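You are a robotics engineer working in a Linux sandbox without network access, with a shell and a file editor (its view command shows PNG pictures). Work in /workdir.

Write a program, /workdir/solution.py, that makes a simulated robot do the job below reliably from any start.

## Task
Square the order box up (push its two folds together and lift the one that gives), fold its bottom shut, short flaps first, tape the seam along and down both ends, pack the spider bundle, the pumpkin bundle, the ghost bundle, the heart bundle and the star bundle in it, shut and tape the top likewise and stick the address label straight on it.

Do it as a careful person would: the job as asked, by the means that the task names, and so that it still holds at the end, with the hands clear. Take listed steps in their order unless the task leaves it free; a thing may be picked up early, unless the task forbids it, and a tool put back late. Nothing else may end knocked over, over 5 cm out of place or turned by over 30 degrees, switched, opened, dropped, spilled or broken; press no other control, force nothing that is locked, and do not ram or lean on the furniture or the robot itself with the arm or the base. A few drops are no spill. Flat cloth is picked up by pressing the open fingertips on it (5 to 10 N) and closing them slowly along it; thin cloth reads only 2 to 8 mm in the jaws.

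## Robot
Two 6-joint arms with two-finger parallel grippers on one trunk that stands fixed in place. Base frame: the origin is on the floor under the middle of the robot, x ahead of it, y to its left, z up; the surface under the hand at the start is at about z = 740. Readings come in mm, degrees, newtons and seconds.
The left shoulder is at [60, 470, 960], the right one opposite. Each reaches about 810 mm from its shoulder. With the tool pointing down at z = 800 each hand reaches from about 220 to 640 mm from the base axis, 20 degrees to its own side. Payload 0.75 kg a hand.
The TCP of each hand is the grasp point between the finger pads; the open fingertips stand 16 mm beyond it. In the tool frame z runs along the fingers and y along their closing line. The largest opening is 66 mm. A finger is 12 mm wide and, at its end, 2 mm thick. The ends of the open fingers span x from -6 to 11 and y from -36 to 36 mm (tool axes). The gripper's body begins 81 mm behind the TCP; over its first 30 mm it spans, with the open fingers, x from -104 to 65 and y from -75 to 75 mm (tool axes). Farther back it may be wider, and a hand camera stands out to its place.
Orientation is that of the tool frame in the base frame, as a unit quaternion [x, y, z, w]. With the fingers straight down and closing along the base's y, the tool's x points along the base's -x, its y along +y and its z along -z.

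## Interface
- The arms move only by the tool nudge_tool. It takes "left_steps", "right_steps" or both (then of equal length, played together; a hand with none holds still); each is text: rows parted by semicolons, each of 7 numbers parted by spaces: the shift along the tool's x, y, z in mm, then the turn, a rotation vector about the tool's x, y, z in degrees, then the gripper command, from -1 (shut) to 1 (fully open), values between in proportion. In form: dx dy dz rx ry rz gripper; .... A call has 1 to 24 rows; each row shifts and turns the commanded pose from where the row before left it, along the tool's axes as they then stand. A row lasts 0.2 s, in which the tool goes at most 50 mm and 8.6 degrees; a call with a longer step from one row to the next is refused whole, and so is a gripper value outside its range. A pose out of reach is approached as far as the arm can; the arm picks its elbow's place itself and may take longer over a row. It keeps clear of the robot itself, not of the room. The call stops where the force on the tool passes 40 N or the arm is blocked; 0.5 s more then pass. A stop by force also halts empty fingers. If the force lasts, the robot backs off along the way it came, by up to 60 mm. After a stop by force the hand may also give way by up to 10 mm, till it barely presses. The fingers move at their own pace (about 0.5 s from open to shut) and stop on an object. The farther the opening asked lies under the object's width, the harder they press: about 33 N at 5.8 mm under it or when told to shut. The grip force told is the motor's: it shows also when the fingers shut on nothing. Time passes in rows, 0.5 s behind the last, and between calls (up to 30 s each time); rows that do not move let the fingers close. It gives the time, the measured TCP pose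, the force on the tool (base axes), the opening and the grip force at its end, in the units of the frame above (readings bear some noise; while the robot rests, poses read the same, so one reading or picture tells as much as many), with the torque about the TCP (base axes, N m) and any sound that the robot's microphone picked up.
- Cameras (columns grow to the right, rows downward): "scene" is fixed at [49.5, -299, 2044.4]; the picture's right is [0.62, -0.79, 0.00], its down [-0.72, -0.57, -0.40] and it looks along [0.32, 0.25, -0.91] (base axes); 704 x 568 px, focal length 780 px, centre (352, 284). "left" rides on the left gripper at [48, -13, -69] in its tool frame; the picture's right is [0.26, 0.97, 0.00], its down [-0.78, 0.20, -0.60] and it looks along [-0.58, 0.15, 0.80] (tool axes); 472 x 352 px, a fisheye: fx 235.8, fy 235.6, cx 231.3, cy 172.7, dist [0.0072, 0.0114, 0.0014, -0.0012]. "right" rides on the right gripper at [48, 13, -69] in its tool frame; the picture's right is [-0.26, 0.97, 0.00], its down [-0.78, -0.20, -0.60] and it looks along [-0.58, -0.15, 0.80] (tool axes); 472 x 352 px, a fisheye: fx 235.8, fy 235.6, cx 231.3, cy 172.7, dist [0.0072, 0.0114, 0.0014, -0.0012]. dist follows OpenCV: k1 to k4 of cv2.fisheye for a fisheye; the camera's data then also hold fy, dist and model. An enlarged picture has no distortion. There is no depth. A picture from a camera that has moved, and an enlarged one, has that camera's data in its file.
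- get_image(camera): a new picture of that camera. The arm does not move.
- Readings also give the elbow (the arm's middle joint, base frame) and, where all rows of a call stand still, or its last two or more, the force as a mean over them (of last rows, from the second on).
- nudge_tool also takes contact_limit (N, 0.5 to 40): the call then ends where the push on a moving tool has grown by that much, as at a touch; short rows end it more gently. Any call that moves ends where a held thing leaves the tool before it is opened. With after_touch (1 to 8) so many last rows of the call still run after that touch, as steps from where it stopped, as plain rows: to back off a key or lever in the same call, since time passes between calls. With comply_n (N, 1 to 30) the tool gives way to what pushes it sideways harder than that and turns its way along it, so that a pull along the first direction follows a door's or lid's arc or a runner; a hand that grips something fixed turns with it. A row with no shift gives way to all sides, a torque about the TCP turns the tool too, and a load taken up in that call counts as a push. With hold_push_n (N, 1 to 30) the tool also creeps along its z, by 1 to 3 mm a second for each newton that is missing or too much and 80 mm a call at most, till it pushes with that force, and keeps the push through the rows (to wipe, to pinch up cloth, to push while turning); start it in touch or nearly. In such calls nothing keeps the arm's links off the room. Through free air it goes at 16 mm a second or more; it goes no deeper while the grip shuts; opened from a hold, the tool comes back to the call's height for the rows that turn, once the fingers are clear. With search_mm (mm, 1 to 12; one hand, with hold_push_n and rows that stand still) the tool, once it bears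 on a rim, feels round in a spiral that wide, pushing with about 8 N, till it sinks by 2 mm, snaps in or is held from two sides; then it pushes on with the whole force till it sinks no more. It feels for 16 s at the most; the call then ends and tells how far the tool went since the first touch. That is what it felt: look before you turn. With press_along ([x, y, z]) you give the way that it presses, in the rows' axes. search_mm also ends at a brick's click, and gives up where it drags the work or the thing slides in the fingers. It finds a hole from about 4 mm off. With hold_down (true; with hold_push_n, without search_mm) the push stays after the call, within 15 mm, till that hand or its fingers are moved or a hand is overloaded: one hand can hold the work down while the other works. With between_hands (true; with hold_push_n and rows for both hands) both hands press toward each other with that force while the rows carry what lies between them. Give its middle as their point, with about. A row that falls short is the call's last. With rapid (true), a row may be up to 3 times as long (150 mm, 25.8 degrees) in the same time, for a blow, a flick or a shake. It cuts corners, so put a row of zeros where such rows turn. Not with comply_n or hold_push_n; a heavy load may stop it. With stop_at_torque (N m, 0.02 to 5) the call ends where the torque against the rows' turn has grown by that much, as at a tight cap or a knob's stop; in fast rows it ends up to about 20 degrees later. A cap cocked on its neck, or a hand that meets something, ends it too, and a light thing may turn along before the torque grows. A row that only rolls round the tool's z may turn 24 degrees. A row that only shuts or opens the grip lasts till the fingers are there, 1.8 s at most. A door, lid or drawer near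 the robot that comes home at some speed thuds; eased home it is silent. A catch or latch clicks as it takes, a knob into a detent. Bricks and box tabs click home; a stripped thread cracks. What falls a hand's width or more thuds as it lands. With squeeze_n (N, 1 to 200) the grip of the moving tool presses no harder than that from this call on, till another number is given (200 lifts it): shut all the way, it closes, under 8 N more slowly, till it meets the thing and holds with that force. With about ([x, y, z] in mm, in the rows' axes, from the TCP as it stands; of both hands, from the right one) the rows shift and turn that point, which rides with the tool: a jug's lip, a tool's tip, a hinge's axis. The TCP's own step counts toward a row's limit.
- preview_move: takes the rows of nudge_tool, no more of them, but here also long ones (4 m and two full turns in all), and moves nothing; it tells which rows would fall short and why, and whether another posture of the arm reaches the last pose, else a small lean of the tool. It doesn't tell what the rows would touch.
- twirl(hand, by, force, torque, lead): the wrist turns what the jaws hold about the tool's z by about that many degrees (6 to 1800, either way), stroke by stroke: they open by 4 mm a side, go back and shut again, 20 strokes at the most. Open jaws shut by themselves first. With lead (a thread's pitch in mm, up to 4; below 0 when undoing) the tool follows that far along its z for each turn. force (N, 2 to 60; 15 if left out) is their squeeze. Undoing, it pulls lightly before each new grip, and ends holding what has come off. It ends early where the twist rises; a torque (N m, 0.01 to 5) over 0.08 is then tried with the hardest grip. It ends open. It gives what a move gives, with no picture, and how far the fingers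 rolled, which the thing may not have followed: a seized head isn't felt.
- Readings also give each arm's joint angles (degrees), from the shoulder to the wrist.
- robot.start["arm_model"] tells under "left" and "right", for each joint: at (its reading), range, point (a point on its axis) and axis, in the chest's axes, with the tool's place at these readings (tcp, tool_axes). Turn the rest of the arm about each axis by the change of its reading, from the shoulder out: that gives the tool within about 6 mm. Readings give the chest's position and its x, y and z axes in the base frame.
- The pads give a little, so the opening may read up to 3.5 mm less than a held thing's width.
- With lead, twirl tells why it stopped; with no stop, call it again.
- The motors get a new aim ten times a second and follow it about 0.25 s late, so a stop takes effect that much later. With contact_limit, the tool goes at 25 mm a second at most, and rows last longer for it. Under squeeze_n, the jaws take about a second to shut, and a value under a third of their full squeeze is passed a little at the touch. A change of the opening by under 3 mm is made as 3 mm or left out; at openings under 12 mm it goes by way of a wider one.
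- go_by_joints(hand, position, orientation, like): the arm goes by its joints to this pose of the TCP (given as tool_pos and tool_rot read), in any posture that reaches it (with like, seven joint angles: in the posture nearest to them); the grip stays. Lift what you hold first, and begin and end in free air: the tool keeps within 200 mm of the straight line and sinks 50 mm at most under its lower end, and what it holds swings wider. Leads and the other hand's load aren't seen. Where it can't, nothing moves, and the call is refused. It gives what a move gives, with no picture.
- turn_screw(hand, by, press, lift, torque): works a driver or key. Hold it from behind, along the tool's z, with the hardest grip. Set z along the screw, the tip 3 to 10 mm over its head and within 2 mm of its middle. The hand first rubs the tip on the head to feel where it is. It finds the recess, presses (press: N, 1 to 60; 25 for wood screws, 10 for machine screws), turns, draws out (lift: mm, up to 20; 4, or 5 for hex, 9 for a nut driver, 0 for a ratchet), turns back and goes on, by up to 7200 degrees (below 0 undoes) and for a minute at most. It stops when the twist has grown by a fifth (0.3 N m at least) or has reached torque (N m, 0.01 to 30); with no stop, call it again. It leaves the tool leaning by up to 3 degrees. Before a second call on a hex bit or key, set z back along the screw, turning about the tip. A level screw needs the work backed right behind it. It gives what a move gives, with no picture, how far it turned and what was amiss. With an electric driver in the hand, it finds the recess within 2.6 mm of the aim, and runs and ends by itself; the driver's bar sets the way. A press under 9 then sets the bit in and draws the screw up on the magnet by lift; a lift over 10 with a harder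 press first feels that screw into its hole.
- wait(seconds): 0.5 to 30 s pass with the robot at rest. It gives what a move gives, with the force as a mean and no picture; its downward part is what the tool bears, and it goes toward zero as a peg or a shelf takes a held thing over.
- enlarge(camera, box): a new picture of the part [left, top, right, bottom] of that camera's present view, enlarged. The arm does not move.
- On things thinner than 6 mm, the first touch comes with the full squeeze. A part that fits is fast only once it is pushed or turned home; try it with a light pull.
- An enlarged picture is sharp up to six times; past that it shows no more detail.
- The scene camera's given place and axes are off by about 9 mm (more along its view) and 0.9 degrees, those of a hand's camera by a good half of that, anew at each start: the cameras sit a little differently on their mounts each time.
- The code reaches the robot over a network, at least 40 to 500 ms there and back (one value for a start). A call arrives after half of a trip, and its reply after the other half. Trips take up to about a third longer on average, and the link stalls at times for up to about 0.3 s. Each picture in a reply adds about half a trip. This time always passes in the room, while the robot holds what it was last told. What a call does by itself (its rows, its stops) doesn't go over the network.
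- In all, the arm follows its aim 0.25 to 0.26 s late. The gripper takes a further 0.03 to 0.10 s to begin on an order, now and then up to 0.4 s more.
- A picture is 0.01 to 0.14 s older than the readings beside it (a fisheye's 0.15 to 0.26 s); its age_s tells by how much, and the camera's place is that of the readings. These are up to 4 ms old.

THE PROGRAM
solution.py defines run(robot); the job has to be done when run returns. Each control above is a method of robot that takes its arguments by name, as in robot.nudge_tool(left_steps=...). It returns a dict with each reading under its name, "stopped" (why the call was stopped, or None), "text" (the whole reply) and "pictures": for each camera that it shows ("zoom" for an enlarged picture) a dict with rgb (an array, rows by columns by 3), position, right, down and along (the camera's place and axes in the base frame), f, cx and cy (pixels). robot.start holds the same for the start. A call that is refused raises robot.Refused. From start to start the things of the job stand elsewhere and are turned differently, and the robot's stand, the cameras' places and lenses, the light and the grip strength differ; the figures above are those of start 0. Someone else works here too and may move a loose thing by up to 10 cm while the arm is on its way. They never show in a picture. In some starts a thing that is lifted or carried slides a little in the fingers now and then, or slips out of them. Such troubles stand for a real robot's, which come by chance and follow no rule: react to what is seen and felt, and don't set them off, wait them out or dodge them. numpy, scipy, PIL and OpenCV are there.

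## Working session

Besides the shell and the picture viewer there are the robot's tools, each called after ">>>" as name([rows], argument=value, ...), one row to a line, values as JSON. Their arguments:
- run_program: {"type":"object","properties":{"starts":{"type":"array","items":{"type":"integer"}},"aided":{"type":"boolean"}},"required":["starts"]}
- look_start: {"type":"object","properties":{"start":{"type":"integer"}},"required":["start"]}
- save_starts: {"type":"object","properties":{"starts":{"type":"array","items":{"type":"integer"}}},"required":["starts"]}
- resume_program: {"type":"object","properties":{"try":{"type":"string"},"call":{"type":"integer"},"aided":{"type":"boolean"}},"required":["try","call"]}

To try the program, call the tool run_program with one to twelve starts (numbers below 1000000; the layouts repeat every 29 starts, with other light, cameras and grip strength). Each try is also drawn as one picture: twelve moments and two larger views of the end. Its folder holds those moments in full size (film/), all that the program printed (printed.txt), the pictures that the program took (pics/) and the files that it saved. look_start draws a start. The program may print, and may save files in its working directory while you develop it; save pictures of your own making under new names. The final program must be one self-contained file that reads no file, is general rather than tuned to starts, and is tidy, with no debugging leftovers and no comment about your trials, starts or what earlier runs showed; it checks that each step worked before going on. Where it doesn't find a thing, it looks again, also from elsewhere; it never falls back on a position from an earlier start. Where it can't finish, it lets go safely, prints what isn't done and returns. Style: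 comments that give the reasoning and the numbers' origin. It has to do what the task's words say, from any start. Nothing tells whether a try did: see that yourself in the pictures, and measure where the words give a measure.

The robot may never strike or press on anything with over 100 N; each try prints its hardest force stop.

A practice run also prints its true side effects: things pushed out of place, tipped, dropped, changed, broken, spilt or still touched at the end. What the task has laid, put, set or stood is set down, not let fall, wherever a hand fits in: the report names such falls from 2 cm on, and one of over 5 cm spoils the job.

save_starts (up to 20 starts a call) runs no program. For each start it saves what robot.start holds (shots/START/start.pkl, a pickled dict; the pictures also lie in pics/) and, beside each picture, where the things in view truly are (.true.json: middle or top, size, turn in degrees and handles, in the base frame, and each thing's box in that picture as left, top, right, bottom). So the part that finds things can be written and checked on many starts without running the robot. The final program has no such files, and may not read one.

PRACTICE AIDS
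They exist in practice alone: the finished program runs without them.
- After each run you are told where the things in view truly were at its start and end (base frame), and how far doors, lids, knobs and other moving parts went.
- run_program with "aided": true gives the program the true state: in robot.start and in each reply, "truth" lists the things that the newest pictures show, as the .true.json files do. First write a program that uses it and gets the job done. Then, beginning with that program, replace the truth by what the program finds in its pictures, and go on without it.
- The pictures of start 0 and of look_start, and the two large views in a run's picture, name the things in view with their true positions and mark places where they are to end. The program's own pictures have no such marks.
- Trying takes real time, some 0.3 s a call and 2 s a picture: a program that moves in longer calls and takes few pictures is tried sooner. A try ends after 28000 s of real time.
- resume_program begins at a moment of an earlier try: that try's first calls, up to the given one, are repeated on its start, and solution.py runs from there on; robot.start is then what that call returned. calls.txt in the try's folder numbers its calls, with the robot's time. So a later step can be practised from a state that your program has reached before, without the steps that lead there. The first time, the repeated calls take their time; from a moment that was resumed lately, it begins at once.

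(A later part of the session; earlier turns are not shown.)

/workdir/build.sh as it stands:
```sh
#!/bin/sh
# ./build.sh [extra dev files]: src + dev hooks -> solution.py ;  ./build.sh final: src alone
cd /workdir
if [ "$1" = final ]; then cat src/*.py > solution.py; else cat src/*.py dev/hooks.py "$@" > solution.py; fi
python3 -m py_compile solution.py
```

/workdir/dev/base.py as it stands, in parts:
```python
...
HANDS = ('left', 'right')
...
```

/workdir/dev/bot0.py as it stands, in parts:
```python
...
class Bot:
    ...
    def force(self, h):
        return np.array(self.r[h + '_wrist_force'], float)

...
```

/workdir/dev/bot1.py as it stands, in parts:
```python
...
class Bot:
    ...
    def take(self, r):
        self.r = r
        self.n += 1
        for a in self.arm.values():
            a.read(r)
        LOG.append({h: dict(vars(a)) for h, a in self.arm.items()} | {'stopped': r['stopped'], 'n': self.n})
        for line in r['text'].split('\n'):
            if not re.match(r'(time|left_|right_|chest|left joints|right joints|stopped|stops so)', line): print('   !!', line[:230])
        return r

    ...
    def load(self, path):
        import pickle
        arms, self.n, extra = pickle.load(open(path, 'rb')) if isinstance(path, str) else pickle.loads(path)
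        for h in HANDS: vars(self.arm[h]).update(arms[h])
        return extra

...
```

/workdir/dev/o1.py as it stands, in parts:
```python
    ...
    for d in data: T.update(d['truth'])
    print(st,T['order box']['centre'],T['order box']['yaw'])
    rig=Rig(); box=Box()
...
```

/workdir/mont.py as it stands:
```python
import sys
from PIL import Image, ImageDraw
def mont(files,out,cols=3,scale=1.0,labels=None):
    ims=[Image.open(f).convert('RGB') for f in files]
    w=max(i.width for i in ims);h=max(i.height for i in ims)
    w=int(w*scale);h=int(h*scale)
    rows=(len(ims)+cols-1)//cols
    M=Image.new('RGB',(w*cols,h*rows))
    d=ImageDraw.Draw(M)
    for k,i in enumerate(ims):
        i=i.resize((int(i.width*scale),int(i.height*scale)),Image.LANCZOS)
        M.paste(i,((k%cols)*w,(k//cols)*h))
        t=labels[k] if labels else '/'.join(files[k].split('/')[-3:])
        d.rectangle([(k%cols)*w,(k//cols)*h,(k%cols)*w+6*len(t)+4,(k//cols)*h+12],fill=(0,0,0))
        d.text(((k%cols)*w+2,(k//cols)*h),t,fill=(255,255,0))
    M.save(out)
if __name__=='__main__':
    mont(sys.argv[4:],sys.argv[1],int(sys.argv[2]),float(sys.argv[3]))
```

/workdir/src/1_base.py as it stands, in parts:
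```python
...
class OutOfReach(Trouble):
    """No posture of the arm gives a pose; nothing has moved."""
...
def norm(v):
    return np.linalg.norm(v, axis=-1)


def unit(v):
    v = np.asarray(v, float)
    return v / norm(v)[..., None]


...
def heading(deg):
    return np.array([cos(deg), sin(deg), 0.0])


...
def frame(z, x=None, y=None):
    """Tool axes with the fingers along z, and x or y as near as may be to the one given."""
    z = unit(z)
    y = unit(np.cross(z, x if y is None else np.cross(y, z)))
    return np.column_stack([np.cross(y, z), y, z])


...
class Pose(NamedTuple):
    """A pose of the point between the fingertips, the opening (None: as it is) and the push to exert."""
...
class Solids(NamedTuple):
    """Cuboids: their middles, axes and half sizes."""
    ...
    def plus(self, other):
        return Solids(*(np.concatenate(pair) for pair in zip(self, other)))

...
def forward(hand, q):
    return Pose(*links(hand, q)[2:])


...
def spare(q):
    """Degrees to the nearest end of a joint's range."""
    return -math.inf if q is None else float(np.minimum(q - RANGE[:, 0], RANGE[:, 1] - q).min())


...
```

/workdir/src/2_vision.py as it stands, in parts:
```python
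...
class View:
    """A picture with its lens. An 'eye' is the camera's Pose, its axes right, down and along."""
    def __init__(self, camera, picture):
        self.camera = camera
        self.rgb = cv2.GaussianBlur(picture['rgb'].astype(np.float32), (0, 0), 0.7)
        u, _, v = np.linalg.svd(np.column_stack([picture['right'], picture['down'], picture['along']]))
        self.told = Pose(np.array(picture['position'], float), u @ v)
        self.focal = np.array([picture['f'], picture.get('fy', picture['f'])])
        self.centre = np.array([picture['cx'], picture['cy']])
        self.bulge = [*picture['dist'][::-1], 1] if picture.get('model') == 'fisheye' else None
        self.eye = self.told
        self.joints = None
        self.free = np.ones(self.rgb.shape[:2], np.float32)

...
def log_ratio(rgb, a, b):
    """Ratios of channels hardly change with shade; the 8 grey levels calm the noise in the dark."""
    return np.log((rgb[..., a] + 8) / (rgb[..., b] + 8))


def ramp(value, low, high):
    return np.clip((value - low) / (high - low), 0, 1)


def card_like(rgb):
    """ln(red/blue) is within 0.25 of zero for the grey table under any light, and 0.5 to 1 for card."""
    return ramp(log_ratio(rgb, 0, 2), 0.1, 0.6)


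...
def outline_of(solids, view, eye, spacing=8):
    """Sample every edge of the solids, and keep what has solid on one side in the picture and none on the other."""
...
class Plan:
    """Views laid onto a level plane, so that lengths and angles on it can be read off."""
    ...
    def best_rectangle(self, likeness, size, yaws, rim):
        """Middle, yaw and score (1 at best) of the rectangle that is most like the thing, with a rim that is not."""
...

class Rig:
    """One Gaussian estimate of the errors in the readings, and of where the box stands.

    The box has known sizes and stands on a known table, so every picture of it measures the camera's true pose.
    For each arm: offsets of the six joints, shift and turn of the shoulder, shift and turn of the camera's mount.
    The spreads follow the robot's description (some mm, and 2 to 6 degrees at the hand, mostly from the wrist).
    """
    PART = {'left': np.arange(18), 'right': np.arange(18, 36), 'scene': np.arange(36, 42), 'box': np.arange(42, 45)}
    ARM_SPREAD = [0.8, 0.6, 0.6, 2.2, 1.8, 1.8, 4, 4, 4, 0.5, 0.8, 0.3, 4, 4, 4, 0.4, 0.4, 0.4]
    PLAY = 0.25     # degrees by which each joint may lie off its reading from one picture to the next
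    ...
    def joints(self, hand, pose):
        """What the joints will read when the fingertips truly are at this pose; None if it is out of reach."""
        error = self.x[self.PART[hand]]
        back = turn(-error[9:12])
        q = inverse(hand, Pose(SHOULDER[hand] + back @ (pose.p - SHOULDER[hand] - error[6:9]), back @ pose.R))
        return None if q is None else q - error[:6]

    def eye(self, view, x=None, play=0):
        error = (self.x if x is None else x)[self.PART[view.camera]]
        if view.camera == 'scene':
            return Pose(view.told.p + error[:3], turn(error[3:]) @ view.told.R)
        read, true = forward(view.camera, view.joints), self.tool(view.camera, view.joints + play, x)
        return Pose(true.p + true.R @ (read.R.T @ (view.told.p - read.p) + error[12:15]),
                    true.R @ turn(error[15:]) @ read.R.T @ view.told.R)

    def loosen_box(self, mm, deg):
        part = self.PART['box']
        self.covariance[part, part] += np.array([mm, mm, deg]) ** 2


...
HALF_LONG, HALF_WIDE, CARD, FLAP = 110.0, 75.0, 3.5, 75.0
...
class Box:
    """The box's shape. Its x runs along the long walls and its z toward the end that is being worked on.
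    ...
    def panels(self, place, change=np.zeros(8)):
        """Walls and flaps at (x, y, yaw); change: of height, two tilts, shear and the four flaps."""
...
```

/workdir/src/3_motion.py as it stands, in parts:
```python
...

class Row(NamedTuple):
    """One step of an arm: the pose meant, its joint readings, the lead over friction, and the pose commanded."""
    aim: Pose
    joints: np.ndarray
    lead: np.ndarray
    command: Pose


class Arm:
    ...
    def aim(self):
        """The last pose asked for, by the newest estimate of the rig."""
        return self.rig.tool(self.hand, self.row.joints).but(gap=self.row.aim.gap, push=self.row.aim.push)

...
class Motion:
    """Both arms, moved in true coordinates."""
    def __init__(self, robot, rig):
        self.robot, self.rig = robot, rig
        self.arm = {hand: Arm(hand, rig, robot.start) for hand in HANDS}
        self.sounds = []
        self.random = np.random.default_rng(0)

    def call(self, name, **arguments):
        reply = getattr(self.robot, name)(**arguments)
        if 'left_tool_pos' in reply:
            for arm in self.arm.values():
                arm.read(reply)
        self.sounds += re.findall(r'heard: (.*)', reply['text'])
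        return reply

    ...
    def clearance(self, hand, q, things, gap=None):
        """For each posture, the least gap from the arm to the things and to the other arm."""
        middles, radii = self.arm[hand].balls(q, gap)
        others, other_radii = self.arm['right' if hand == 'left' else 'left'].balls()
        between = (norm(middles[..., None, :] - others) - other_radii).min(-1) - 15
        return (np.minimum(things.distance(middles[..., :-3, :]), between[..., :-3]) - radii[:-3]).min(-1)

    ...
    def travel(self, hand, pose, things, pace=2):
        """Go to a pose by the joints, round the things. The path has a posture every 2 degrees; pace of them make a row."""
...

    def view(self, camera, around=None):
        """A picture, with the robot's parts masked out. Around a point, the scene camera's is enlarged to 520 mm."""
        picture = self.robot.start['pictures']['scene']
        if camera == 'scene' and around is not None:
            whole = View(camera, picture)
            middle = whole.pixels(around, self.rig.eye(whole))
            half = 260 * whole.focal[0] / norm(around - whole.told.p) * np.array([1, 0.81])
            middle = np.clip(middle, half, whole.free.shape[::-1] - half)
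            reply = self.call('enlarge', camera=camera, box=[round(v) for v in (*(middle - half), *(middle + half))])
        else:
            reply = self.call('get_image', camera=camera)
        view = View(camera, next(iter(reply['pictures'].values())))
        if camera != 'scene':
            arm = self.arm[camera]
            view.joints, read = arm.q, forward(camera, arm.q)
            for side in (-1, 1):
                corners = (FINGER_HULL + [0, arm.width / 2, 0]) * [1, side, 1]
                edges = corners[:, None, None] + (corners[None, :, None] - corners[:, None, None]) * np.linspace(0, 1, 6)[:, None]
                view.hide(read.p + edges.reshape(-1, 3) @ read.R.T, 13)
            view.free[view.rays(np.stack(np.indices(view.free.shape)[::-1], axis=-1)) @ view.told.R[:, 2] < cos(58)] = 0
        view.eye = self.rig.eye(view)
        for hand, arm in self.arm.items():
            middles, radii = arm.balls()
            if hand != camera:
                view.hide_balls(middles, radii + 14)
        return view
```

View /workdir/v/a.png

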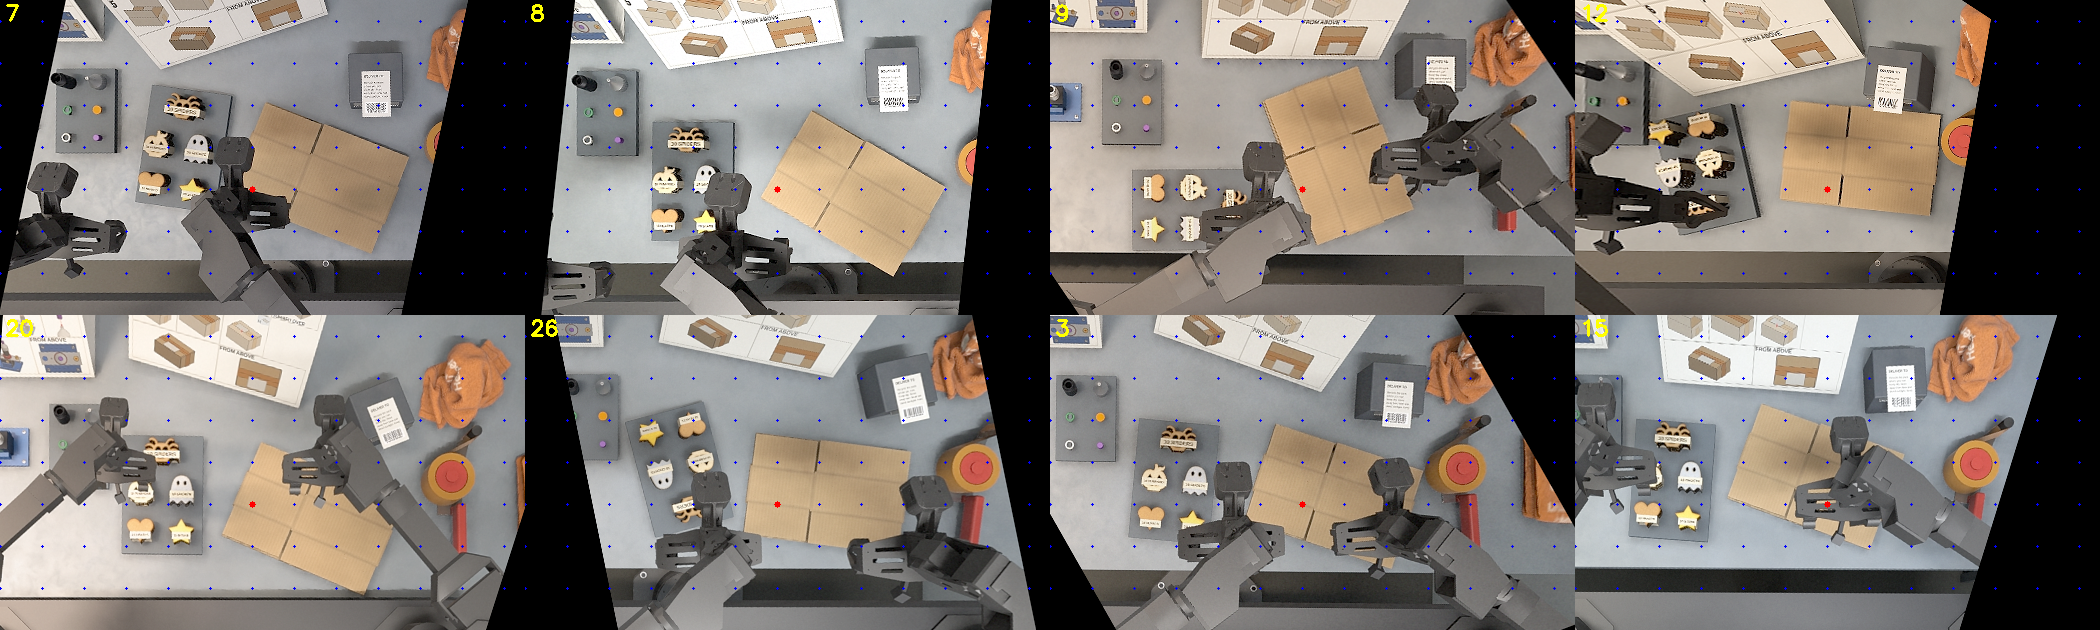

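```bash
cd /workdir && python3 - <<'EOF'
import re
p='src/2_vision.py'; s=open(p).read()
s=s.replace("""        self.rgb = cv2.GaussianBlur(picture['rgb'].astype(np.float32), (0, 0), 0.7)
""","""        self.rgb = balanced(cv2.GaussianBlur(picture['rgb'].astype(np.float32), (0, 0), 0.7))
""")
s=s.replace("""def ramp(value, low, high):""","""def balanced(rgb):
    \"\"\"Take out the colour cast: what is bright and nearly grey (table, paper) is made grey.\"\"\"
    some = rgb[::4, ::4].reshape(-1, 3)
    grey = some[(np.abs(log_ratio(some, 0, 2)) < 0.26) & (some.min(1) > 80)]
    return rgb if len(grey) < 200 else rgb / np.median(grey / grey.mean(1, keepdims=True), axis=0)


def ramp(value, low, high):""")
s=s.replace("""    \"\"\"ln(red/blue) is within 0.25 of zero for the grey table under any light, and 0.5 to 1 for card.\"\"\"
    return ramp(log_ratio(rgb, 0, 2), 0.1, 0.6)""","""    \"\"\"ln(red/blue) is within 0.15 of zero for the grey table, and 0.5 to 1 for card.\"\"\"
    return ramp(log_ratio(rgb, 0, 2), 0.05, 0.55)""")
s=s.replace("""    def loosen_box(self, mm, deg):""","""    def update(self, miss, spread):
        \"\"\"A Kalman step: miss(x) would be zero but for noise of that spread. An unlikely miss is left out.\"\"\"
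        now = miss(self.x)
        slope = np.column_stack([(miss(self.x + 0.01 * e) - now) / 0.01 for e in np.eye(len(self.x))])
        weight = np.linalg.inv(slope @ self.covariance @ slope.T + spread ** 2 * np.eye(len(now)))
        if now @ weight @ now < 25:
            gain = self.covariance @ slope.T @ weight
            self.x -= gain @ now
            self.covariance -= gain @ slope @ self.covariance

    def see_fingers(self, views):
        \"\"\"The open fingers' top corners tell how the camera sits. Only the fingers are dark in all of the views.\"\"\"
        view, read = views[0], forward(views[0].camera, views[0].joints)
        brightest = np.max([v.rgb.mean(-1) / np.percentile(v.rgb, 75) for v in views], axis=0).astype(np.float32)
        for side in (-1, 1):
            spots = np.stack(np.meshgrid(np.arange(-8, 22, 0.2), side * np.arange(20, 50, 0.2), 0, indexing='ij'), -1)[:, :, 0]
            pixels = view.pixels(read.p + spots @ read.R.T, view.told).astype(np.float32)
            shade = cv2.remap(brightest, pixels[..., 0], pixels[..., 1], cv2.INTER_LINEAR)
            dark = shade < np.percentile(shade, (3, 80)).mean()
            corner = pixels[dark][(spots[dark] @ [1, -0.2 * side, 0]).argmax()]

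            def miss(x):
                tool = self.tool(view.camera, view.joints, x)
                return view.pixels(tool.p + tool.R @ (FINGER_CORNER * [1, side, 1]), self.eye(view, x)) - corner
            self.update(miss, 1.2)

    def loosen_box(self, mm, deg):""")
s=s.replace("""class Rig:
""","""# Where the top corner of an open finger shows in its camera, on the plane of the fingertips (tool axes).
FINGER_CORNER = np.array([8.2, 33.6, 0.0])


class Rig:
""")
open(p,'w').write(s)

p='src/3_motion.py'; s=open(p).read()
s=s.replace("""        self.sounds = []
""","""        self.overview = View('scene', robot.start['pictures']['scene'])
        self.sounds = []
""")
s=s.replace("""        picture = self.robot.start['pictures']['scene']
        if camera == 'scene' and around is not None:
            whole = View(camera, picture)
""","""        if camera == 'scene' and around is not None:
            whole = self.overview
""")
s=s.replace("""    def view(self, camera, around=None):""","""    def vantage(self, hand, target, distance, things, wish=None, steep=40):
        \"\"\"A free pose whose camera looks down on the target, at least so steeply.

        Of many drawn by lot it takes the one nearest to the wished wrist angles, else to the present posture.
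        \"\"\"
        camera, sight = CAMERA[hand]
        found = []
        for R in Rotation.random(3000, random_state=1).as_matrix():
            if (R @ sight)[2] < -sin(steep) and R[2, 2] < -0.3:
                pose = Pose(target - R @ (camera + distance * sight), R, OPEN)
                q = self.rig.joints(hand, pose)
                if spare(q) > 8:
                    cost = norm((q - self.arm[hand].q) * [2, 2, 2, 1, 1, 0.6]) if wish is None else norm(q[3:] - wish)
                    found.append((cost, q, pose))
        for _, q, pose in sorted(found, key=lambda item: item[0]):
            if self.clearance(hand, q, things, OPEN) > 30:
                return pose
        raise OutOfReach(f'the {hand} hand finds no place to look at {target.round()} from')

    def view(self, camera, around=None):""")
s=s.replace("""

class Row(NamedTuple):""","""# A hand camera's place, and the middle of what it sees past the fingers (tool axes, from the fingertips).
CAMERA = {hand: (np.array([48, -13 * side, -85]), unit([-0.4, 0.1 * side, 0.9])) for hand, side in SIDE.items()}


class Row(NamedTuple):""")
open(p,'w').write(s)
EOF
cat > src/5_job.py <<'EOF'
# ---------------------------------------------------------------- the job

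def block(low, high):
    low, high = np.array(low, float), np.array(high, float)
    return (low + high) / 2, np.eye(3), (high - low) / 2


# What the arms keep clear of on their ways: the robot's own plate, all that lies on the table (under 80 mm high),
# and the far part of the table, where cards stand.
ROOM = Solids.of([block((-300, -900, 0), (172, 900, 838)), block((172, -1200, 0), (1500, 1200, TABLE + 80)),
                  block((640, -1200, 0), (1500, 1200, 1020))])


class Job(Motion):
    def __init__(self, robot):
        super().__init__(robot, Rig())
        self.box = Box()

    @property
    def place(self):
        return self.rig.x[Rig.PART['box']]

    def things(self):
        return ROOM.plus(self.box.panels(self.place))

    def park(self, *hands):
        for hand in hands:
            self.travel(hand, Pose(np.array([350, 450 * SIDE[hand], 1010]), frame(-Z, y=Y), OPEN), self.things())

    def survey(self):
        self.rig.x[Rig.PART['box']] = 450, -100, -90
        self.park('left', 'right')
        views = self.views = [self.view('scene')]
        plan = Plan(views, [450, -150, TABLE + 8], (600, 800), 3)
        middle, yaw, score = plan.best_rectangle(card_like, (370, 240), range(-177, 1, 3), 15)
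        self.rig.x[Rig.PART['box']] = *(middle - HALF_WIDE * heading(yaw))[:2], yaw
        views.append(self.view('scene', middle))
        fit_box(self.rig, self.box, views[-1:], shear=0.1, flaps=0.3, tilt=0.2)
        for hand in HANDS:
            views.append(self.view(hand))
            for wish, distance in (((50, 60, 90), 420), ((-40, 40, -80), 330), ((0, 90, 0), 380), ((-60, 80, 40), 330)):
                middle = self.box.middle(self.place)
                self.travel(hand, self.vantage(hand, middle, distance, self.things(), wish), self.things())
                views.append(self.view(hand))
            self.rig.see_fingers(views[-5:])
            for view in views[-4:]:
                view.eye = self.rig.eye(view)
                fit_box(self.rig, self.box, [view], shear=0.1, flaps=0.3, tilt=0.2)
            self.park(hand)
        views.append(self.view('scene', np.array([450, 200, 770.])))

    def steps(self):
        return [('find the things', self.survey)]
EOF
cat > dev/hooks.py <<'EOF'


# ================================================================ development hooks
import pickle, glob, os, time, io, traceback
np.set_printoptions(precision=1, suppress=True, linewidth=220)
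DEV = dict(stop=None, extra=None, overlay=False)
_G = globals()
class _P(pickle.Pickler):
    def persistent_id(s, o): return o.__name__ if isinstance(o, type) and _G.get(o.__name__) is o and o.__module__ == Pose.__module__ else None
class _U(pickle.Unpickler):
    def persistent_load(s, n): return _G[n]
def dump(o, f):
    with open(f, 'wb') as h: _P(h).dump(o)
def undump(f): return _U(open(f, 'rb')).load()
def log(*a):
    with open('log.txt', 'a') as f: print(Spy.n, *a, file=f)
def say(*a):
    log(*a); print(Spy.n, *a)
class Spy:
    n = 0; truth = {}; last = None
    def __init__(s, robot):
        s.robot, s.start, s.Refused = robot, robot.start, robot.Refused
        s.take(robot.start)
    def take(s, r):
        if r.get('truth'): Spy.truth = {t['name']: t for t in r['truth']}
        Spy.last = r
    def __getattr__(s, name):
        def call(**kw):
            r = getattr(s.robot, name)(**kw); Spy.n += 1; s.take(r)
            for line in r['text'].split('\n'):
                if re.search(r'heard|short|stopped:|blocked|reach', line) and not line.startswith('stops so'): log('  !!', line[:200])
            if r['stopped']: log('  STOP', r['stopped'][:150])
            return r
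        return call
def true_box():
    T = Spy.truth; A, B = [], []
    ang = ' '.join('%s=%.0f' % (''.join(w[0] for w in n.split()[2:3 if 'wall' in n else 4]), t['now']) for n, t in sorted(T.items()) if n.startswith('order box') and 'now' in t)
    if 'order box' not in T: return ang
    t = T['order box']
    return 'front %s yaw %s tilt %s %s' % (np.array(t['centre']), t['yaw'], t['tilt'], ang)
def overlay(view, solids, name):
    im = np.clip(view.rgb, 0, 255).astype(np.uint8); im[view.free < 1, 2] //= 2
    line = outline_of(solids, view, view.eye, 5)
    for p in line.pixel: cv2.circle(im, tuple(p.round().astype(int)), 1, (0, 255, 0), -1)
    cv2.imwrite(name, im[..., ::-1])
_fit_box = fit_box
def fit_box(rig, box, views, *a, **kw):
    f = _fit_box(rig, box, views, *a, **kw); place = rig.x[42:]
    log('  fit', '+'.join(v.camera[0] for v in views), 'ok ' if f.good else 'BAD', f.points, '%.2f s%.0f' % (f.share, f.surprise), place, 'shear %.0f' % box.shear, box.flaps.round(),
        '| wall', box.panels(place).middle[0], '| true', true_box())
    for v in views: overlay(v, box.panels(place), 'fit_%03d_%s.jpg' % (Spy.n, v.camera[0]))
    return f
_play = Motion.play
def play(self, paths, touching):
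    try: _play(self, paths, touching)
    finally:
        fr = [f.name for f in traceback.extract_stack() if f.name not in ('go', 'play', 'run', '<module>')][-2:]
        log('/'.join(fr), ' | '.join('%s %s err %s F %s w %.0f q %s' % (h[0], a.pose.p.round().astype(int), a.pose.p - a.aim.p, a.force.round().astype(int), a.width, a.q.round().astype(int)) for h, a in self.arm.items() if h in paths))
Motion.play = play
def save(job, k):
    r = job.call('wait', seconds=0.5) if 'left_tool_pos' not in Spy.last else Spy.last
    dump(({n: v for n, v in vars(job).items() if n != 'robot'}, k, Spy.n, r['right_tool_pos']), 'state_%d_%.1f.pkl' % (Spy.n, r['time']))
def run(robot):
    spy, k = Spy(robot), 0
    if robot.start.get('time', 1) > 0.01:
        for f in sorted(glob.glob('/workdir/runs/*/state_*_%.1f.pkl' % robot.start['time']), reverse=True):
            state, k, Spy.n, p = undump(f)
            if norm(np.array(p) - robot.start['right_tool_pos']) < 0.5: break
        else: raise SystemExit('no state')
        job = Job.__new__(Job); vars(job).update(state, robot=spy); say('resumed', f)
    else:
        job = Job(spy)
    _G['JOB'] = job; marks = []
    for k, (name, step) in list(enumerate(job.steps()))[k:]:
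        log('=====', k, name); t = time.time()
        try: step()
        except Exception as e:
            say('FAILED', name, repr(e), [(f.name, f.lineno) for f in traceback.extract_tb(e.__traceback__)][-4:]); break
        save(job, k + 1); marks.append('%d@%d' % (k + 1, Spy.n))
        if k == DEV['stop']: break
    else: marks.append('DONE')
    if DEV['extra']: DEV['extra'](job)
    print(' '.join(marks))
EOF
./build.sh && ls runs | tail -2
```

```text
039_start2
039_start5
```

>>> run_program(starts=[7,9,12,26,0], aided=true)

```text
start 7: the program ran to its end; ended at 69 s after 29 calls; force stops 0; side effects: none; picture: runs/040_start7/film.png
truly, at the start (base frame, mm): spider bundle middle [604.0, 50.0, 769.0], turned -98.0 degrees; order box inside top [433.0, -171.0, 818.0], turned -111.0 degrees; pumpkin bundle middle [519.0, 109.0, 769.0], turned -98.0 degrees; ghost bundle middle [506.0, 16.0, 769.0], turned -98.0 degrees; heart bundle middle [425.0, 122.0, 769.0], turned -98.0 degrees; star bundle middle [412.0, 29.0, 769.0], turned -98.0 degrees; address label middle [623.0, -391.0, 815.0], turned -89.0 degrees; order box front bottom flap middle [392.0, -154.0, 742.0], turned to 0.0 degrees (shut 90.0, open 0.0); order box left bottom flap middle [409.0, -123.0, 748.0], turned to 0.0 degrees (shut 90.0, open 0.0); order box left wall middle [483.0, -152.0, 748.0], turned to 2.0 degrees (shut 90.0, open 0.0); order box back bottom flap middle [337.0, -294.0, 751.0], turned to 0.0 degrees (shut 90.0, open 0.0); order box back wall middle [415.0, -325.0, 751.0], turned to 178.0 degrees (shut 90.0, open 0.0); order box left top flap middle [557.0, -182.0, 748.0], turned to 0.0 degrees (shut 90.0, open 0.0); order box front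 top flap middle [548.0, -216.0, 742.0], turned to 0.0 degrees (shut 90.0, open 0.0); order picking board middle [510.0, 63.0, 747.0], turned -98.0 degrees; order box back top flap middle [493.0, -355.0, 751.0], turned to 0.0 degrees (shut 90.0, open 0.0)
truly, at the end (base frame, mm): spider bundle middle [604.0, 50.0, 769.0], turned -98.0 degrees; order box inside top [433.0, -171.0, 818.0], turned -111.0 degrees; pumpkin bundle middle [519.0, 109.0, 769.0], turned -98.0 degrees; ghost bundle middle [506.0, 16.0, 769.0], turned -98.0 degrees; heart bundle middle [425.0, 122.0, 769.0], turned -98.0 degrees; star bundle middle [412.0, 29.0, 769.0], turned -98.0 degrees; address label middle [623.0, -391.0, 815.0], turned -89.0 degrees; order box back wall middle [415.0, -325.0, 751.0], turned to 178.0 degrees (shut 90.0, open 0.0); order box back bottom flap middle [337.0, -294.0, 751.0], turned to 0.0 degrees (shut 90.0, open 0.0); red tape gun middle [480.0, -568.0, 769.0], turned 2.0 degrees; order box back top flap middle [493.0, -355.0, 751.0], turned to 0.0 degrees (shut 90.0, open 0.0); spacer ring middle [535.0, 330.0, 764.0], turned -90.0 degrees; dust cap middle [535.0, 260.0, 760.0], turned -90.0 degrees; seal ring middle [600.0, 330.0, 763.0], turned -90.0 degrees; label feeder middle [656.0, -390.0, 777.0], turned -89.0 degrees; lens parts board middle [600.0, 295.0, 751.0], turned -90.0 degrees
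truly, parts that move: order box front bottom flap turns from 90 (shut) to 0 (open) degrees: 0 at the start, 0 to 0 on the way, 0 at the end; order box left bottom flap turns from 90 (shut) to 0 (open) degrees: 0 at the start, 0 to 0 on the way, 0 at the end; order box left wall turns from 90 (shut) to 0 (open) degrees: 2 at the start, 2 to 2 on the way, 2 at the end; order box back bottom flap turns from 90 (shut) to 0 (open) degrees: 0 at the start, 0 to 0 on the way, 0 at the end; order box back wall turns from 90 (shut) to 0 (open) degrees: 178 at the start, 178 to 178 on the way, 178 at the end; order box left top flap turns from 90 (shut) to 0 (open) degrees: 0 at the start, 0 to 0 on the way, 0 at the end; order box front top flap turns from 90 (shut) to 0 (open) degrees: 0 at the start, 0 to 0 on the way, 0 at the end; order box back top flap turns from 90 (shut) to 0 (open) degrees: 0 at the start, 0 to 0 on the way, 0 at the end
1@29 DONE

start 9: the program ran to its end; ended at 66 s after 30 calls; force stops 0; side effects: none; picture: runs/040_start9/film.png
truly, at the start (base frame, mm): spider bundle middle [348.0, 57.0, 769.0], turned -179.0 degrees; order box inside top [535.0, -129.0, 818.0], turned -159.0 degrees; pumpkin bundle middle [394.0, 150.0, 769.0], turned -179.0 degrees; ghost bundle middle [300.0, 148.0, 769.0], turned -179.0 degrees; heart bundle middle [393.0, 245.0, 769.0], turned -179.0 degrees; star bundle middle [299.0, 243.0, 769.0], turned -179.0 degrees; address label middle [632.0, -390.0, 815.0], turned -90.0 degrees; order box back bottom flap middle [379.0, -141.0, 751.0], turned to 0.0 degrees (shut 90.0, open 0.0); order box back wall middle [409.0, -219.0, 751.0], turned to 178.0 degrees (shut 90.0, open 0.0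); order box back top flap middle [439.0, -298.0, 751.0], turned to 0.0 degrees (shut 90.0, open 0.0); order box front bottom flap middle [520.0, -88.0, 742.0], turned to 0.0 degrees (shut 90.0, open 0.0); order box left bottom flap middle [554.0, -79.0, 748.0], turned to 0.0 degrees (shut 90.0, open 0.0); order box left wall middle [582.0, -154.0, 748.0], turned to 2.0 degrees (shut 90.0, open 0.0); order box front top flap middle [579.0, -245.0, 742.0], turned to 0.0 degrees (shut 90.0, open 0.0); order box left top flap middle [610.0, -229.0, 748.0], turned to 0.0 degrees (shut 90.0, open 0.0); order picking board middle [347.0, 152.0, 747.0], turned -179.0 degrees
truly, at the end (base frame, mm): spider bundle middle [348.0, 57.0, 769.0], turned -179.0 degrees; order box inside top [535.0, -129.0, 818.0], turned -159.0 degrees; pumpkin bundle middle [394.0, 150.0, 769.0], turned -179.0 degrees; ghost bundle middle [300.0, 148.0, 769.0], turned -179.0 degrees; heart bundle middle [393.0, 245.0, 769.0], turned -179.0 degrees; star bundle middle [299.0, 243.0, 769.0], turned -179.0 degrees; address label middle [632.0, -390.0, 815.0], turned -90.0 degrees; red tape gun middle [455.0, -560.0, 769.0], turned 0.0 degrees; order box right top flap middle [404.0, -306.0, 744.0], turned to -0.0 degrees (shut 90.0, open 0.0); order box back top flap middle [439.0, -298.0, 751.0], turned to 0.0 degrees (shut 90.0, open 0.0); spacer ring middle [535.0, 330.0, 764.0], turned -90.0 degrees; order box right wall middle [376.0, -232.0, 744.0], turned to 2.0 degrees (shut 90.0, open 0.0); air coupler middle [535.0, 610.0, 770.0], turned -90.0 degrees; order box back wall middle [409.0, -219.0, 751.0], turned to 178.0 degrees (shut 90.0, open 0.0); dust cap middle [535.0, 260.0, 760.0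], turned -90.0 degrees; seal ring middle [600.0, 330.0, 763.0], turned -90.0 degrees
truly, parts that move: order box back bottom flap turns from 90 (shut) to 0 (open) degrees: 0 at the start, 0 to 0 on the way, 0 at the end; order box back wall turns from 90 (shut) to 0 (open) degrees: 178 at the start, 178 to 178 on the way, 178 at the end; order box back top flap turns from 90 (shut) to 0 (open) degrees: 0 at the start, 0 to 0 on the way, 0 at the end; order box front bottom flap turns from 90 (shut) to 0 (open) degrees: 0 at the start, 0 to 0 on the way, 0 at the end; order box left bottom flap turns from 90 (shut) to 0 (open) degrees: 0 at the start, 0 to 0 on the way, 0 at the end; order box left wall turns from 90 (shut) to 0 (open) degrees: 2 at the start, 2 to 2 on the way, 2 at the end; order box front top flap turns from 90 (shut) to 0 (open) degrees: 0 at the start, 0 to 0 on the way, 0 at the end; order box left top flap turns from 90 (shut) to 0 (open) degrees: 0 at the start, 0 to 0 on the way, 0 at the end
1@30 DONE

start 12: the program ran to its end; ended at 60 s after 28 calls; force stops 0; side effects: none; picture: runs/040_start12/film.png
truly, at the start (base frame, mm): order box middle [480.0, -113.0, 742.0], turned -96.0 degrees; spider bundle middle [350.0, 157.0, 769.0], turned 104.0 degrees; order box inside top [440.0, -109.0, 818.0], turned -96.0 degrees; pumpkin bundle middle [450.0, 133.0, 769.0], turned 104.0 degrees; ghost bundle middle [428.0, 224.0, 769.0], turned 104.0 degrees; heart bundle middle [543.0, 155.0, 769.0], turned 104.0 degrees; star bundle middle [520.0, 246.0, 769.0], turned 104.0 degrees; address label middle [610.0, -295.0, 815.0], turned -96.0 degrees; order picking board middle [442.0, 179.0, 747.0],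 turned 104.0 degrees; order box left bottom flap middle [404.0, -70.0, 748.0], turned to 0.0 degrees (shut 90.0, open 0.0); order box front bottom flap middle [396.0, -105.0, 742.0], turned to 0.0 degrees (shut 90.0, open 0.0); order box left wall middle [483.0, -78.0, 748.0], turned to 2.0 degrees (shut 90.0, open 0.0); order box back bottom flap middle [381.0, -254.0, 751.0], turned to 0.0 degrees (shut 90.0, open 0.0); order box right bottom flap middle [382.0, -289.0, 744.0], turned to -0.0 degrees (shut 90.0, open 0.0); order box back wall middle [465.0, -262.0, 751.0], turned to 178.0 degrees (shut 90.0, open 0.0); order box left top flap middle [563.0, -86.0, 748.0], turned to 0.0 degrees (shut 90.0, open 0.0)
truly, at the end (base frame, mm): spider bundle middle [350.0, 157.0, 769.0], turned 104.0 degrees; order box inside top [440.0, -109.0, 818.0], turned -96.0 degrees; pumpkin bundle middle [450.0, 133.0, 769.0], turned 104.0 degrees; ghost bundle middle [428.0, 224.0, 769.0], turned 104.0 degrees; heart bundle middle [543.0, 155.0, 769.0], turned 104.0 degrees; star bundle middle [520.0, 246.0, 769.0], turned 104.0 degrees; address label middle [610.0, -295.0, 815.0], turned -96.0 degrees; red tape gun middle [466.0, -465.0, 769.0], turned 5.0 degrees; spacer ring middle [535.0, 430.0, 764.0], turned -90.0 degrees; order box back bottom flap middle [381.0, -254.0, 751.0], turned to 0.0 degrees (shut 90.0, open 0.0); order box right wall middle [461.0, -297.0, 744.0], turned to 2.0 degrees (shut 90.0, open 0.0); dust cap middle [535.0, 360.0, 760.0], turned -90.0 degrees; order box back wall middle [465.0, -262.0, 751.0], turned to 178.0 degrees (shut 90.0, open 0.0); order box right top flap middle [541.0, -305.0, 744.0], turned to -0.0 degrees (shut 90.0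, open 0.0); seal ring middle [600.0, 430.0, 763.0], turned -90.0 degrees; order box back top flap middle [548.0, -270.0, 751.0], turned to 0.0 degrees (shut 90.0, open 0.0)
truly, parts that move: order box left bottom flap turns from 90 (shut) to 0 (open) degrees: 0 at the start, 0 to 0 on the way, 0 at the end; order box front bottom flap turns from 90 (shut) to 0 (open) degrees: 0 at the start, 0 to 0 on the way, 0 at the end; order box left wall turns from 90 (shut) to 0 (open) degrees: 2 at the start, 2 to 2 on the way, 2 at the end; order box back bottom flap turns from 90 (shut) to 0 (open) degrees: 0 at the start, 0 to 0 on the way, 0 at the end; order box right bottom flap turns from 90 (shut) to 0 (open) degrees: -0 at the start, -0 to -0 on the way, -0 at the end; order box back wall turns from 90 (shut) to 0 (open) degrees: 178 at the start, 178 to 178 on the way, 178 at the end; order box left top flap turns from 90 (shut) to 0 (open) degrees: 0 at the start, 0 to 0 on the way, 0 at the end; order box right wall turns from 90 (shut) to 0 (open) degrees: 2 at the start, 2 to 2 on the way, 2 at the end
1@28 DONE

start 26: the program ran to its end; ended at 67 s after 28 calls; force stops 0; side effects: none; picture: runs/040_start26/film.png
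truly, at the start (base frame, mm): order box middle [433.0, -142.0, 742.0], turned -97.0 degrees; spider bundle middle [386.0, 107.0, 769.0], turned 105.0 degrees; order box inside top [394.0, -137.0, 818.0], turned -97.0 degrees; pumpkin bundle middle [487.0, 85.0, 769.0], turned 105.0 degrees; ghost bundle middle [463.0, 176.0, 769.0], turned 105.0 degrees; heart bundle middle [579.0, 109.0, 769.0], turned 105.0 degrees; star bundle middle [555.0, 200.0, 769.0], turned 105.0 degrees; address label middle [629.0, -368.0, 815.0], turned -77.0 degrees; order box left bottom flap middle [358.0, -97.0, 748.0], turned to 0.0 degrees (shut 90.0, open 0.0); order box front bottom flap middle [350.0, -132.0, 742.0], turned to 0.0 degrees (shut 90.0, open 0.0); order picking board middle [478.0, 131.0, 747.0], turned 105.0 degrees; order box left wall middle [437.0, -107.0, 748.0], turned to 2.0 degrees (shut 90.0, open 0.0); order box back bottom flap middle [331.0, -280.0, 751.0], turned to 0.0 degrees (shut 90.0, open 0.0); order box back wall middle [414.0, -291.0, 751.0], turned to 178.0 degrees (shut 90.0, open 0.0); order box left top flap middle [517.0, -117.0, 748.0], turned to 0.0 degrees (shut 90.0, open 0.0); order box front top flap middle [516.0, -153.0, 742.0], turned to 0.0 degrees (shut 90.0, open 0.0)
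truly, at the end (base frame, mm): order box middle [433.0, -142.0, 742.0], turned -97.0 degrees; spider bundle middle [386.0, 107.0, 769.0], turned 105.0 degrees; order box inside top [394.0, -137.0, 818.0], turned -97.0 degrees; pumpkin bundle middle [487.0, 85.0, 769.0], turned 105.0 degrees; ghost bundle middle [463.0, 176.0, 769.0], turned 105.0 degrees; heart bundle middle [579.0, 109.0, 769.0], turned 105.0 degrees; star bundle middle [555.0, 200.0, 769.0], turned 105.0 degrees; address label middle [629.0, -368.0, 815.0], turned -77.0 degrees; red tape gun middle [442.0, -535.0, 769.0], turned -8.0 degrees; order box back bottom flap middle [331.0, -280.0, 751.0], turned to 0.0 degrees (shut 90.0, open 0.0); order box back wall middle [414.0, -291.0, 751.0], turned to 178.0 degrees (shut 90.0, open 0.0); order box back top flap middle [497.0, -301.0, 751.0], turned to 0.0 degrees (shut 90.0, open 0.0); dust cap middle [535.0, 310.0, 760.0], turned -90.0 degrees; seal ring middle [600.0, 380.0, 763.0], turned -90.0 degrees; lens parts board middle [600.0, 345.0, 751.0], turned -90.0 degrees; focus lens middle [600.0, 310.0, 763.0], turned -90.0 degrees
truly, parts that move: order box left bottom flap turns from 90 (shut) to 0 (open) degrees: 0 at the start, 0 to 0 on the way, 0 at the end; order box front bottom flap turns from 90 (shut) to 0 (open) degrees: 0 at the start, 0 to 0 on the way, 0 at the end; order box left wall turns from 90 (shut) to 0 (open) degrees: 2 at the start, 2 to 2 on the way, 2 at the end; order box back bottom flap turns from 90 (shut) to 0 (open) degrees: 0 at the start, 0 to 0 on the way, 0 at the end; order box back wall turns from 90 (shut) to 0 (open) degrees: 178 at the start, 178 to 178 on the way, 178 at the end; order box left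 top flap turns from 90 (shut) to 0 (open) degrees: 0 at the start, 0 to 0 on the way, 0 at the end; order box front top flap turns from 90 (shut) to 0 (open) degrees: 0 at the start, 0 to 0 on the way, 0 at the end; order box back top flap turns from 90 (shut) to 0 (open) degrees: 0 at the start, 0 to 0 on the way, 0 at the end
1@28 DONE

start 0: the program ran to its end; ended at 67 s after 28 calls; force stops 0; side effects: none; picture: runs/040_start0/film.png
truly, at the start (base frame, mm): order box middle [457.0, -23.0, 742.0], turned -78.0 degrees; spider bundle middle [563.0, 216.0, 769.0], turned -96.0 degrees; order box inside top [418.0, -32.0, 818.0], turned -78.0 degrees; pumpkin bundle middle [476.0, 273.0, 769.0], turned -96.0 degrees; ghost bundle middle [466.0, 179.0, 769.0], turned -96.0 degrees; heart bundle middle [382.0, 283.0, 769.0], turned -96.0 degrees; star bundle middle [372.0, 190.0, 769.0], turned -96.0 degrees; address label middle [652.0, -268.0, 815.0], turned -90.0 degrees; order picking board middle [468.0, 226.0, 747.0], turned -96.0 degrees; order box left bottom flap middle [371.0, -6.0, 748.0], turned to 0.0 degrees (shut 90.0, open 0.0); order box front bottom flap middle [375.0, -41.0, 742.0], turned to 0.0 degrees (shut 90.0, open 0.0); dust cap middle [535.0, 410.0, 760.0], turned -90.0 degrees; order box left wall middle [449.0, 11.0, 748.0], turned to 2.0 degrees (shut 90.0, open 0.0); order box back bottom flap middle [407.0, -187.0, 751.0], turned to 0.0 degrees (shut 90.0, open 0.0); spacer ring middle [535.0, 480.0, 764.0], turned -90.0 degrees; focus lens middle [600.0, 410.0, 763.0], turned -90.0 degrees
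truly, at the end (base frame, mm): order box middle [457.0, -23.0, 742.0], turned -78.0 degrees; spider bundle middle [563.0, 216.0, 769.0], turned -96.0 degrees; order box inside top [418.0, -32.0, 818.0], turned -78.0 degrees; pumpkin bundle middle [476.0, 273.0, 769.0], turned -96.0 degrees; ghost bundle middle [466.0, 179.0, 769.0], turned -96.0 degrees; heart bundle middle [382.0, 283.0, 769.0], turned -96.0 degrees; star bundle middle [372.0, 190.0, 769.0], turned -96.0 degrees; address label middle [652.0, -268.0, 815.0], turned -90.0 degrees; red tape gun middle [422.0, -388.0, 769.0], turned 1.0 degrees; spacer ring middle [535.0, 480.0, 764.0], turned -90.0 degrees; dust cap middle [535.0, 410.0, 760.0], turned -90.0 degrees; seal ring middle [600.0, 480.0, 763.0], turned -90.0 degrees; focus lens middle [600.0, 410.0, 763.0], turned -90.0 degrees; order box right bottom flap middle [418.0, -221.0, 744.0], turned to -0.0 degrees (shut 90.0, open 0.0); folded orange t-shirt middle [480.0, -684.0, 771.0], turned -89.0 degrees; lens parts board middle [600.0, 445.0, 751.0], turned -90.0 degrees
truly, parts that move: order box left bottom flap turns from 90 (shut) to 0 (open) degrees: 0 at the start, 0 to 0 on the way, 0 at the end; order box front bottom flap turns from 90 (shut) to 0 (open) degrees: 0 at the start, 0 to 0 on the way, 0 at the end; order box left wall turns from 90 (shut) to 0 (open) degrees: 2 at the start, 2 to 2 on the way, 2 at the end; order box back bottom flap turns from 90 (shut) to 0 (open) degrees: 0 at the start, 0 to 0 on the way, 0 at the end; order box left top flap turns from 90 (shut) to 0 (open) degrees: 0 at the start, 0 to 0 on the way, 0 at the end; order box front top flap turns from 90 (shut) to 0 (open) degrees: 0 at the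 start, 0 to 0 on the way, 0 at the end; order box back wall turns from 90 (shut) to 0 (open) degrees: 178 at the start, 178 to 178 on the way, 178 at the end; order box right bottom flap turns from 90 (shut) to 0 (open) degrees: -0 at the start, -0 to -0 on the way, -0 at the end
1@28 DONE
```

```bash
cd /workdir && grep -h fit runs/040_start{7,9,12}/log.txt | cut -c1-140; sed -n 1,14p runs/040_start7/log.txt | cut -c1-200; ls runs/040_start7 runs/040_start7/pics | head -60 | tr '\n' ' '; python3 mont.py v/a.png 4 1.0 $(ls runs/040_start12/pics/*.png | sed -n '6,13p')
```

```text
4   fit s ok  138 0.93 s2 [ 463.8 -177.  -111.4] shear 2 [ 0.  0. -0.  0.] | wall [ 463.8 -177.   741.8] | true front [ 470. -185.  742.] ya
15   fit l ok  258 0.98 s2 [ 463.7 -181.3 -111.2] shear 2 [ 0.  0. -0.  0.] | wall [ 463.7 -181.3  741.8] | true front [ 470. -185.  742.] y
15   fit l ok  104 0.99 s1 [ 465.1 -185.1 -111.1] shear 2 [-0.  0. -0.  0.] | wall [ 465.1 -185.1  741.8] | true front [ 470. -185.  742.] y
15   fit l ok  140 1.00 s0 [ 465.4 -184.6 -111.1] shear 2 [-0.  0. -0.  0.] | wall [ 465.4 -184.6  741.8] | true front [ 470. -185.  742.] y
15   fit l ok  112 0.96 s0 [ 465.7 -184.5 -111.1] shear 2 [-0.  0. -0.  0.] | wall [ 465.7 -184.5  741.8] | true front [ 470. -185.  742.] y
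26   fit r ok  235 1.00 s1 [ 465.9 -184.6 -111.1] shear 2 [ 0.  0. -0.  0.] | wall [ 465.9 -184.6  741.8] | true front [ 470. -185.  742.] y
26   fit r ok  134 0.99 s2 [ 464.6 -186.1 -111.2] shear 2 [ 0.  0. -0.  0.] | wall [ 464.6 -186.1  741.8] | true front [ 470. -185.  742.] y
26   fit r ok  152 0.98 s1 [ 464.3 -186.  -111.3] shear 2 [ 0.  0. -0.  0.] | wall [ 464.3 -186.   741.8] | true front [ 470. -185.  742.] y
26   fit r ok  110 0.98 s1 [ 464.9 -185.9 -111.2] shear 2 [-0.  0. -0.  0.] | wall [ 464.9 -185.9  741.8] | true front [ 470. -185.  742.] y
4   fit s ok  154 0.97 s1 [ 556.2 -159.1 -159.6] shear 2 [ 0.  0. -0. -0.] | wall [ 556.2 -159.1  741.8] | true front [ 549. -166.  742.] ya
15   fit l ok  125 0.98 s3 [ 551.6 -158.2 -159.5] shear 2 [ 0.  0. -0.  0.] | wall [ 551.6 -158.2  741.8] | true front [ 549. -166.  742.] y
15   fit l ok  119 0.98 s2 [ 552.8 -161.5 -159.3] shear 2 [-0.  0. -0.  0.] | wall [ 552.8 -161.5  741.8] | true front [ 549. -166.  742.] y
15   fit l ok  116 0.99 s0 [ 553.3 -161.7 -159.3] shear 2 [-0.  0. -0.  0.] | wall [ 553.3 -161.7  741.8] | true front [ 549. -166.  742.] y
15   fit l ok  113 0.96 s0 [ 553.1 -162.  -159.3] shear 2 [-0.  0. -0.  0.] | wall [ 553.1 -162.   741.8] | true front [ 549. -166.  742.] y
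27   fit r ok  182 0.98 s2 [ 550.  -164.  -159.5] shear 2 [-0.  0. -0.  0.] | wall [ 550.  -164.   741.8] | true front [ 549. -166.  742.] y
27   fit r ok  116 0.97 s5 [ 548.  -164.  -159.4] shear 2 [-0.  0. -0.  0.] | wall [ 548.  -164.   741.8] | true front [ 549. -166.  742.] y
27   fit r ok  182 0.95 s0 [ 547.8 -164.1 -159.4] shear 2 [-0.  0. -0.  0.] | wall [ 547.8 -164.1  741.8] | true front [ 549. -166.  742.] y
27   fit r ok  162 0.97 s2 [ 546.7 -164.1 -159.5] shear 2 [-0.  0. -0.  0.] | wall [ 546.7 -164.1  741.8] | true front [ 549. -166.  742.] y
4   fit s BAD 68 0.32 s1 [ 513.9 -109.1  -93. ] shear 2 [0. 0. 0. 0.] | wall [ 513.9 -109.1  741.8] | true front [ 480. -113.  742.] yaw -96
14   fit l ok  201 1.00 s1 [ 472.6 -116.8  -96.3] shear 2 [-0.  0. -0.  0.] | wall [ 472.6 -116.8  741.8] | true bb=0 b=178 fb=0 ft=0 lb=0 l
14   fit l ok  135 0.99 s2 [ 482.5 -116.8  -94.3] shear 2 [ 0.  0. -0.  0.] | wall [ 482.5 -116.8  741.8] | true bb=0 b=178 fb=0 ft=0 lb=0 l
14   fit l ok  225 0.98 s0 [ 482.5 -116.6  -94.4] shear 2 [ 0.  0. -0.  0.] | wall [ 482.5 -116.6  741.8] | true bb=0 b=178 fb=0 ft=0 lb=0 l
14   fit l ok  91 0.98 s0 [ 482.5 -116.6  -94.4] shear 2 [-0.  0. -0. -0.] | wall [ 482.5 -116.6  741.8] | true bb=0 b=178 fb=0 ft=0 lb=0 lt
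25   fit r ok  197 0.93 s1 [ 479.3 -116.   -94.8] shear 2 [-0.  0. -0.  0.] | wall [ 479.3 -116.   741.8] | true bb=0 b=178 fb=0 ft=0 lb=0 l
25   fit r ok  112 0.96 s1 [ 478.3 -116.6  -94.9] shear 2 [ 0.  0. -0.  0.] | wall [ 478.3 -116.6  741.8] | true bb=0 b=178 fb=0 ft=0 lb=0 l
25   fit r ok  147 0.98 s1 [ 477.4 -117.1  -95. ] shear 2 [ 0.  0. -0.  0.] | wall [ 477.4 -117.1  741.8] | true bb=0 b=178 fb=0 ft=0 lb=0 l
25   fit r ok  108 0.99 s0 [ 477.1 -117.2  -95. ] shear 2 [ 0. -0.  0.  0.] | wall [ 477.1 -117.2  741.8] | true bb=0 b=178 fb=0 ft=0 lb=0 l
0 ===== 0 find the things
1 park/travel l [ 347  449 1012] err [-2.5 -1.5  2.1] F [4 0 2] w 66 q [  4 -13 110   0  83   4]
2 park/travel r [ 349 -449 1010] err [-0.9  0.8  0.2] F [4 1 1] w 66 q [  4 -13 110   0  82   4]
4   fit s ok  138 0.93 s2 [ 463.8 -177.  -111.4] shear 2 [ 0.  0. -0.  0.] | wall [ 463.8 -177.   741.8] | true front [ 470. -185.  742.] yaw -111.0 tilt 0 bb=0 bt=0 b=178
6 survey/travel l [ 401  -85 1016] err [ 4.2  0.8 -6.1] F [-4  5 -1] w 66 q [49 32 64 42 46 96]
9 survey/travel l [ 331 -147  926] err [-1.9 -2.9 -1.2] F [0 2 0] w 66 q [ 78  44  64 -62  45 -84]
12 survey/travel l [352 -89 956] err [ 0.7  0.6 -8.4] F [ 3 -5  2] w 66 q [58 48 34 14 79 14]
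14 survey/travel l [ 325 -124  909] err [-0.7  3.3 -2.8] F [ 4 -8  0] w 66 q [64 43 56  8 52 36]
15   fit l ok  258 0.98 s2 [ 463.7 -181.3 -111.2] shear 2 [ 0.  0. -0.  0.] | wall [ 463.7 -181.3  741.8] | true front [ 470. -185.  742.] yaw -111.0 tilt 0 bb=0 b=178 fb=0 ft=0 lb=0 lt=0 l=2
15   fit l ok  104 0.99 s1 [ 465.1 -185.1 -111.1] shear 2 [-0.  0. -0.  0.] | wall [ 465.1 -185.1  741.8] | true front [ 470. -185.  742.] yaw -111.0 tilt 0 bb=0 b=178 fb=0 ft=0 lb=0 lt=0 l=2
15   fit l ok  140 1.00 s0 [ 465.4 -184.6 -111.1] shear 2 [-0.  0. -0.  0.] | wall [ 465.4 -184.6  741.8] | true front [ 470. -185.  742.] yaw -111.0 tilt 0 bb=0 b=178 fb=0 ft=0 lb=0 lt=0 l=2
15   fit l ok  112 0.96 s0 [ 465.7 -184.5 -111.1] shear 2 [-0.  0. -0.  0.] | wall [ 465.7 -184.5  741.8] | true front [ 470. -185.  742.] yaw -111.0 tilt 0 bb=0 b=178 fb=0 ft=0 lb=0 lt=0 l=2
16 park/travel l [ 348  450 1016] err [-2.  -0.4  5.6] F [ 4 -1  0] w 66 q [  4 -14 111   1  81   6]
18 survey/travel r [ 348 -369 1035] err [-1.5 -0.5  1.1] F [4 0 2] w 66 q [ -7 -33 136  50  55  92]
runs/040_start7: calls.txt film film.png fit_004_s.jpg fit_015_l.jpg fit_026_r.jpg log.txt pics printed.txt solution.py state_29_69.3.pkl  runs/040_start7/pics: 000_left.json 000_left.png 000_right.json 000_right.png 000_scene.json 000_scene.png 004_scene.json 004_scene.png 005_zoom.json 005_zoom.png 006_left.json 006_left.png 009_left.json 009_left.png 013_left.json 013_left.png 017_left.json 017_left.png 019_left.json 019_left.png 022_right.json 022_right.png 024_right.json 024_right.png 030_right.json 030_right.png 032_right.json 032_right.png 035_right.json 035_right.png 038_zoom.json 038_zoom.png 
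```

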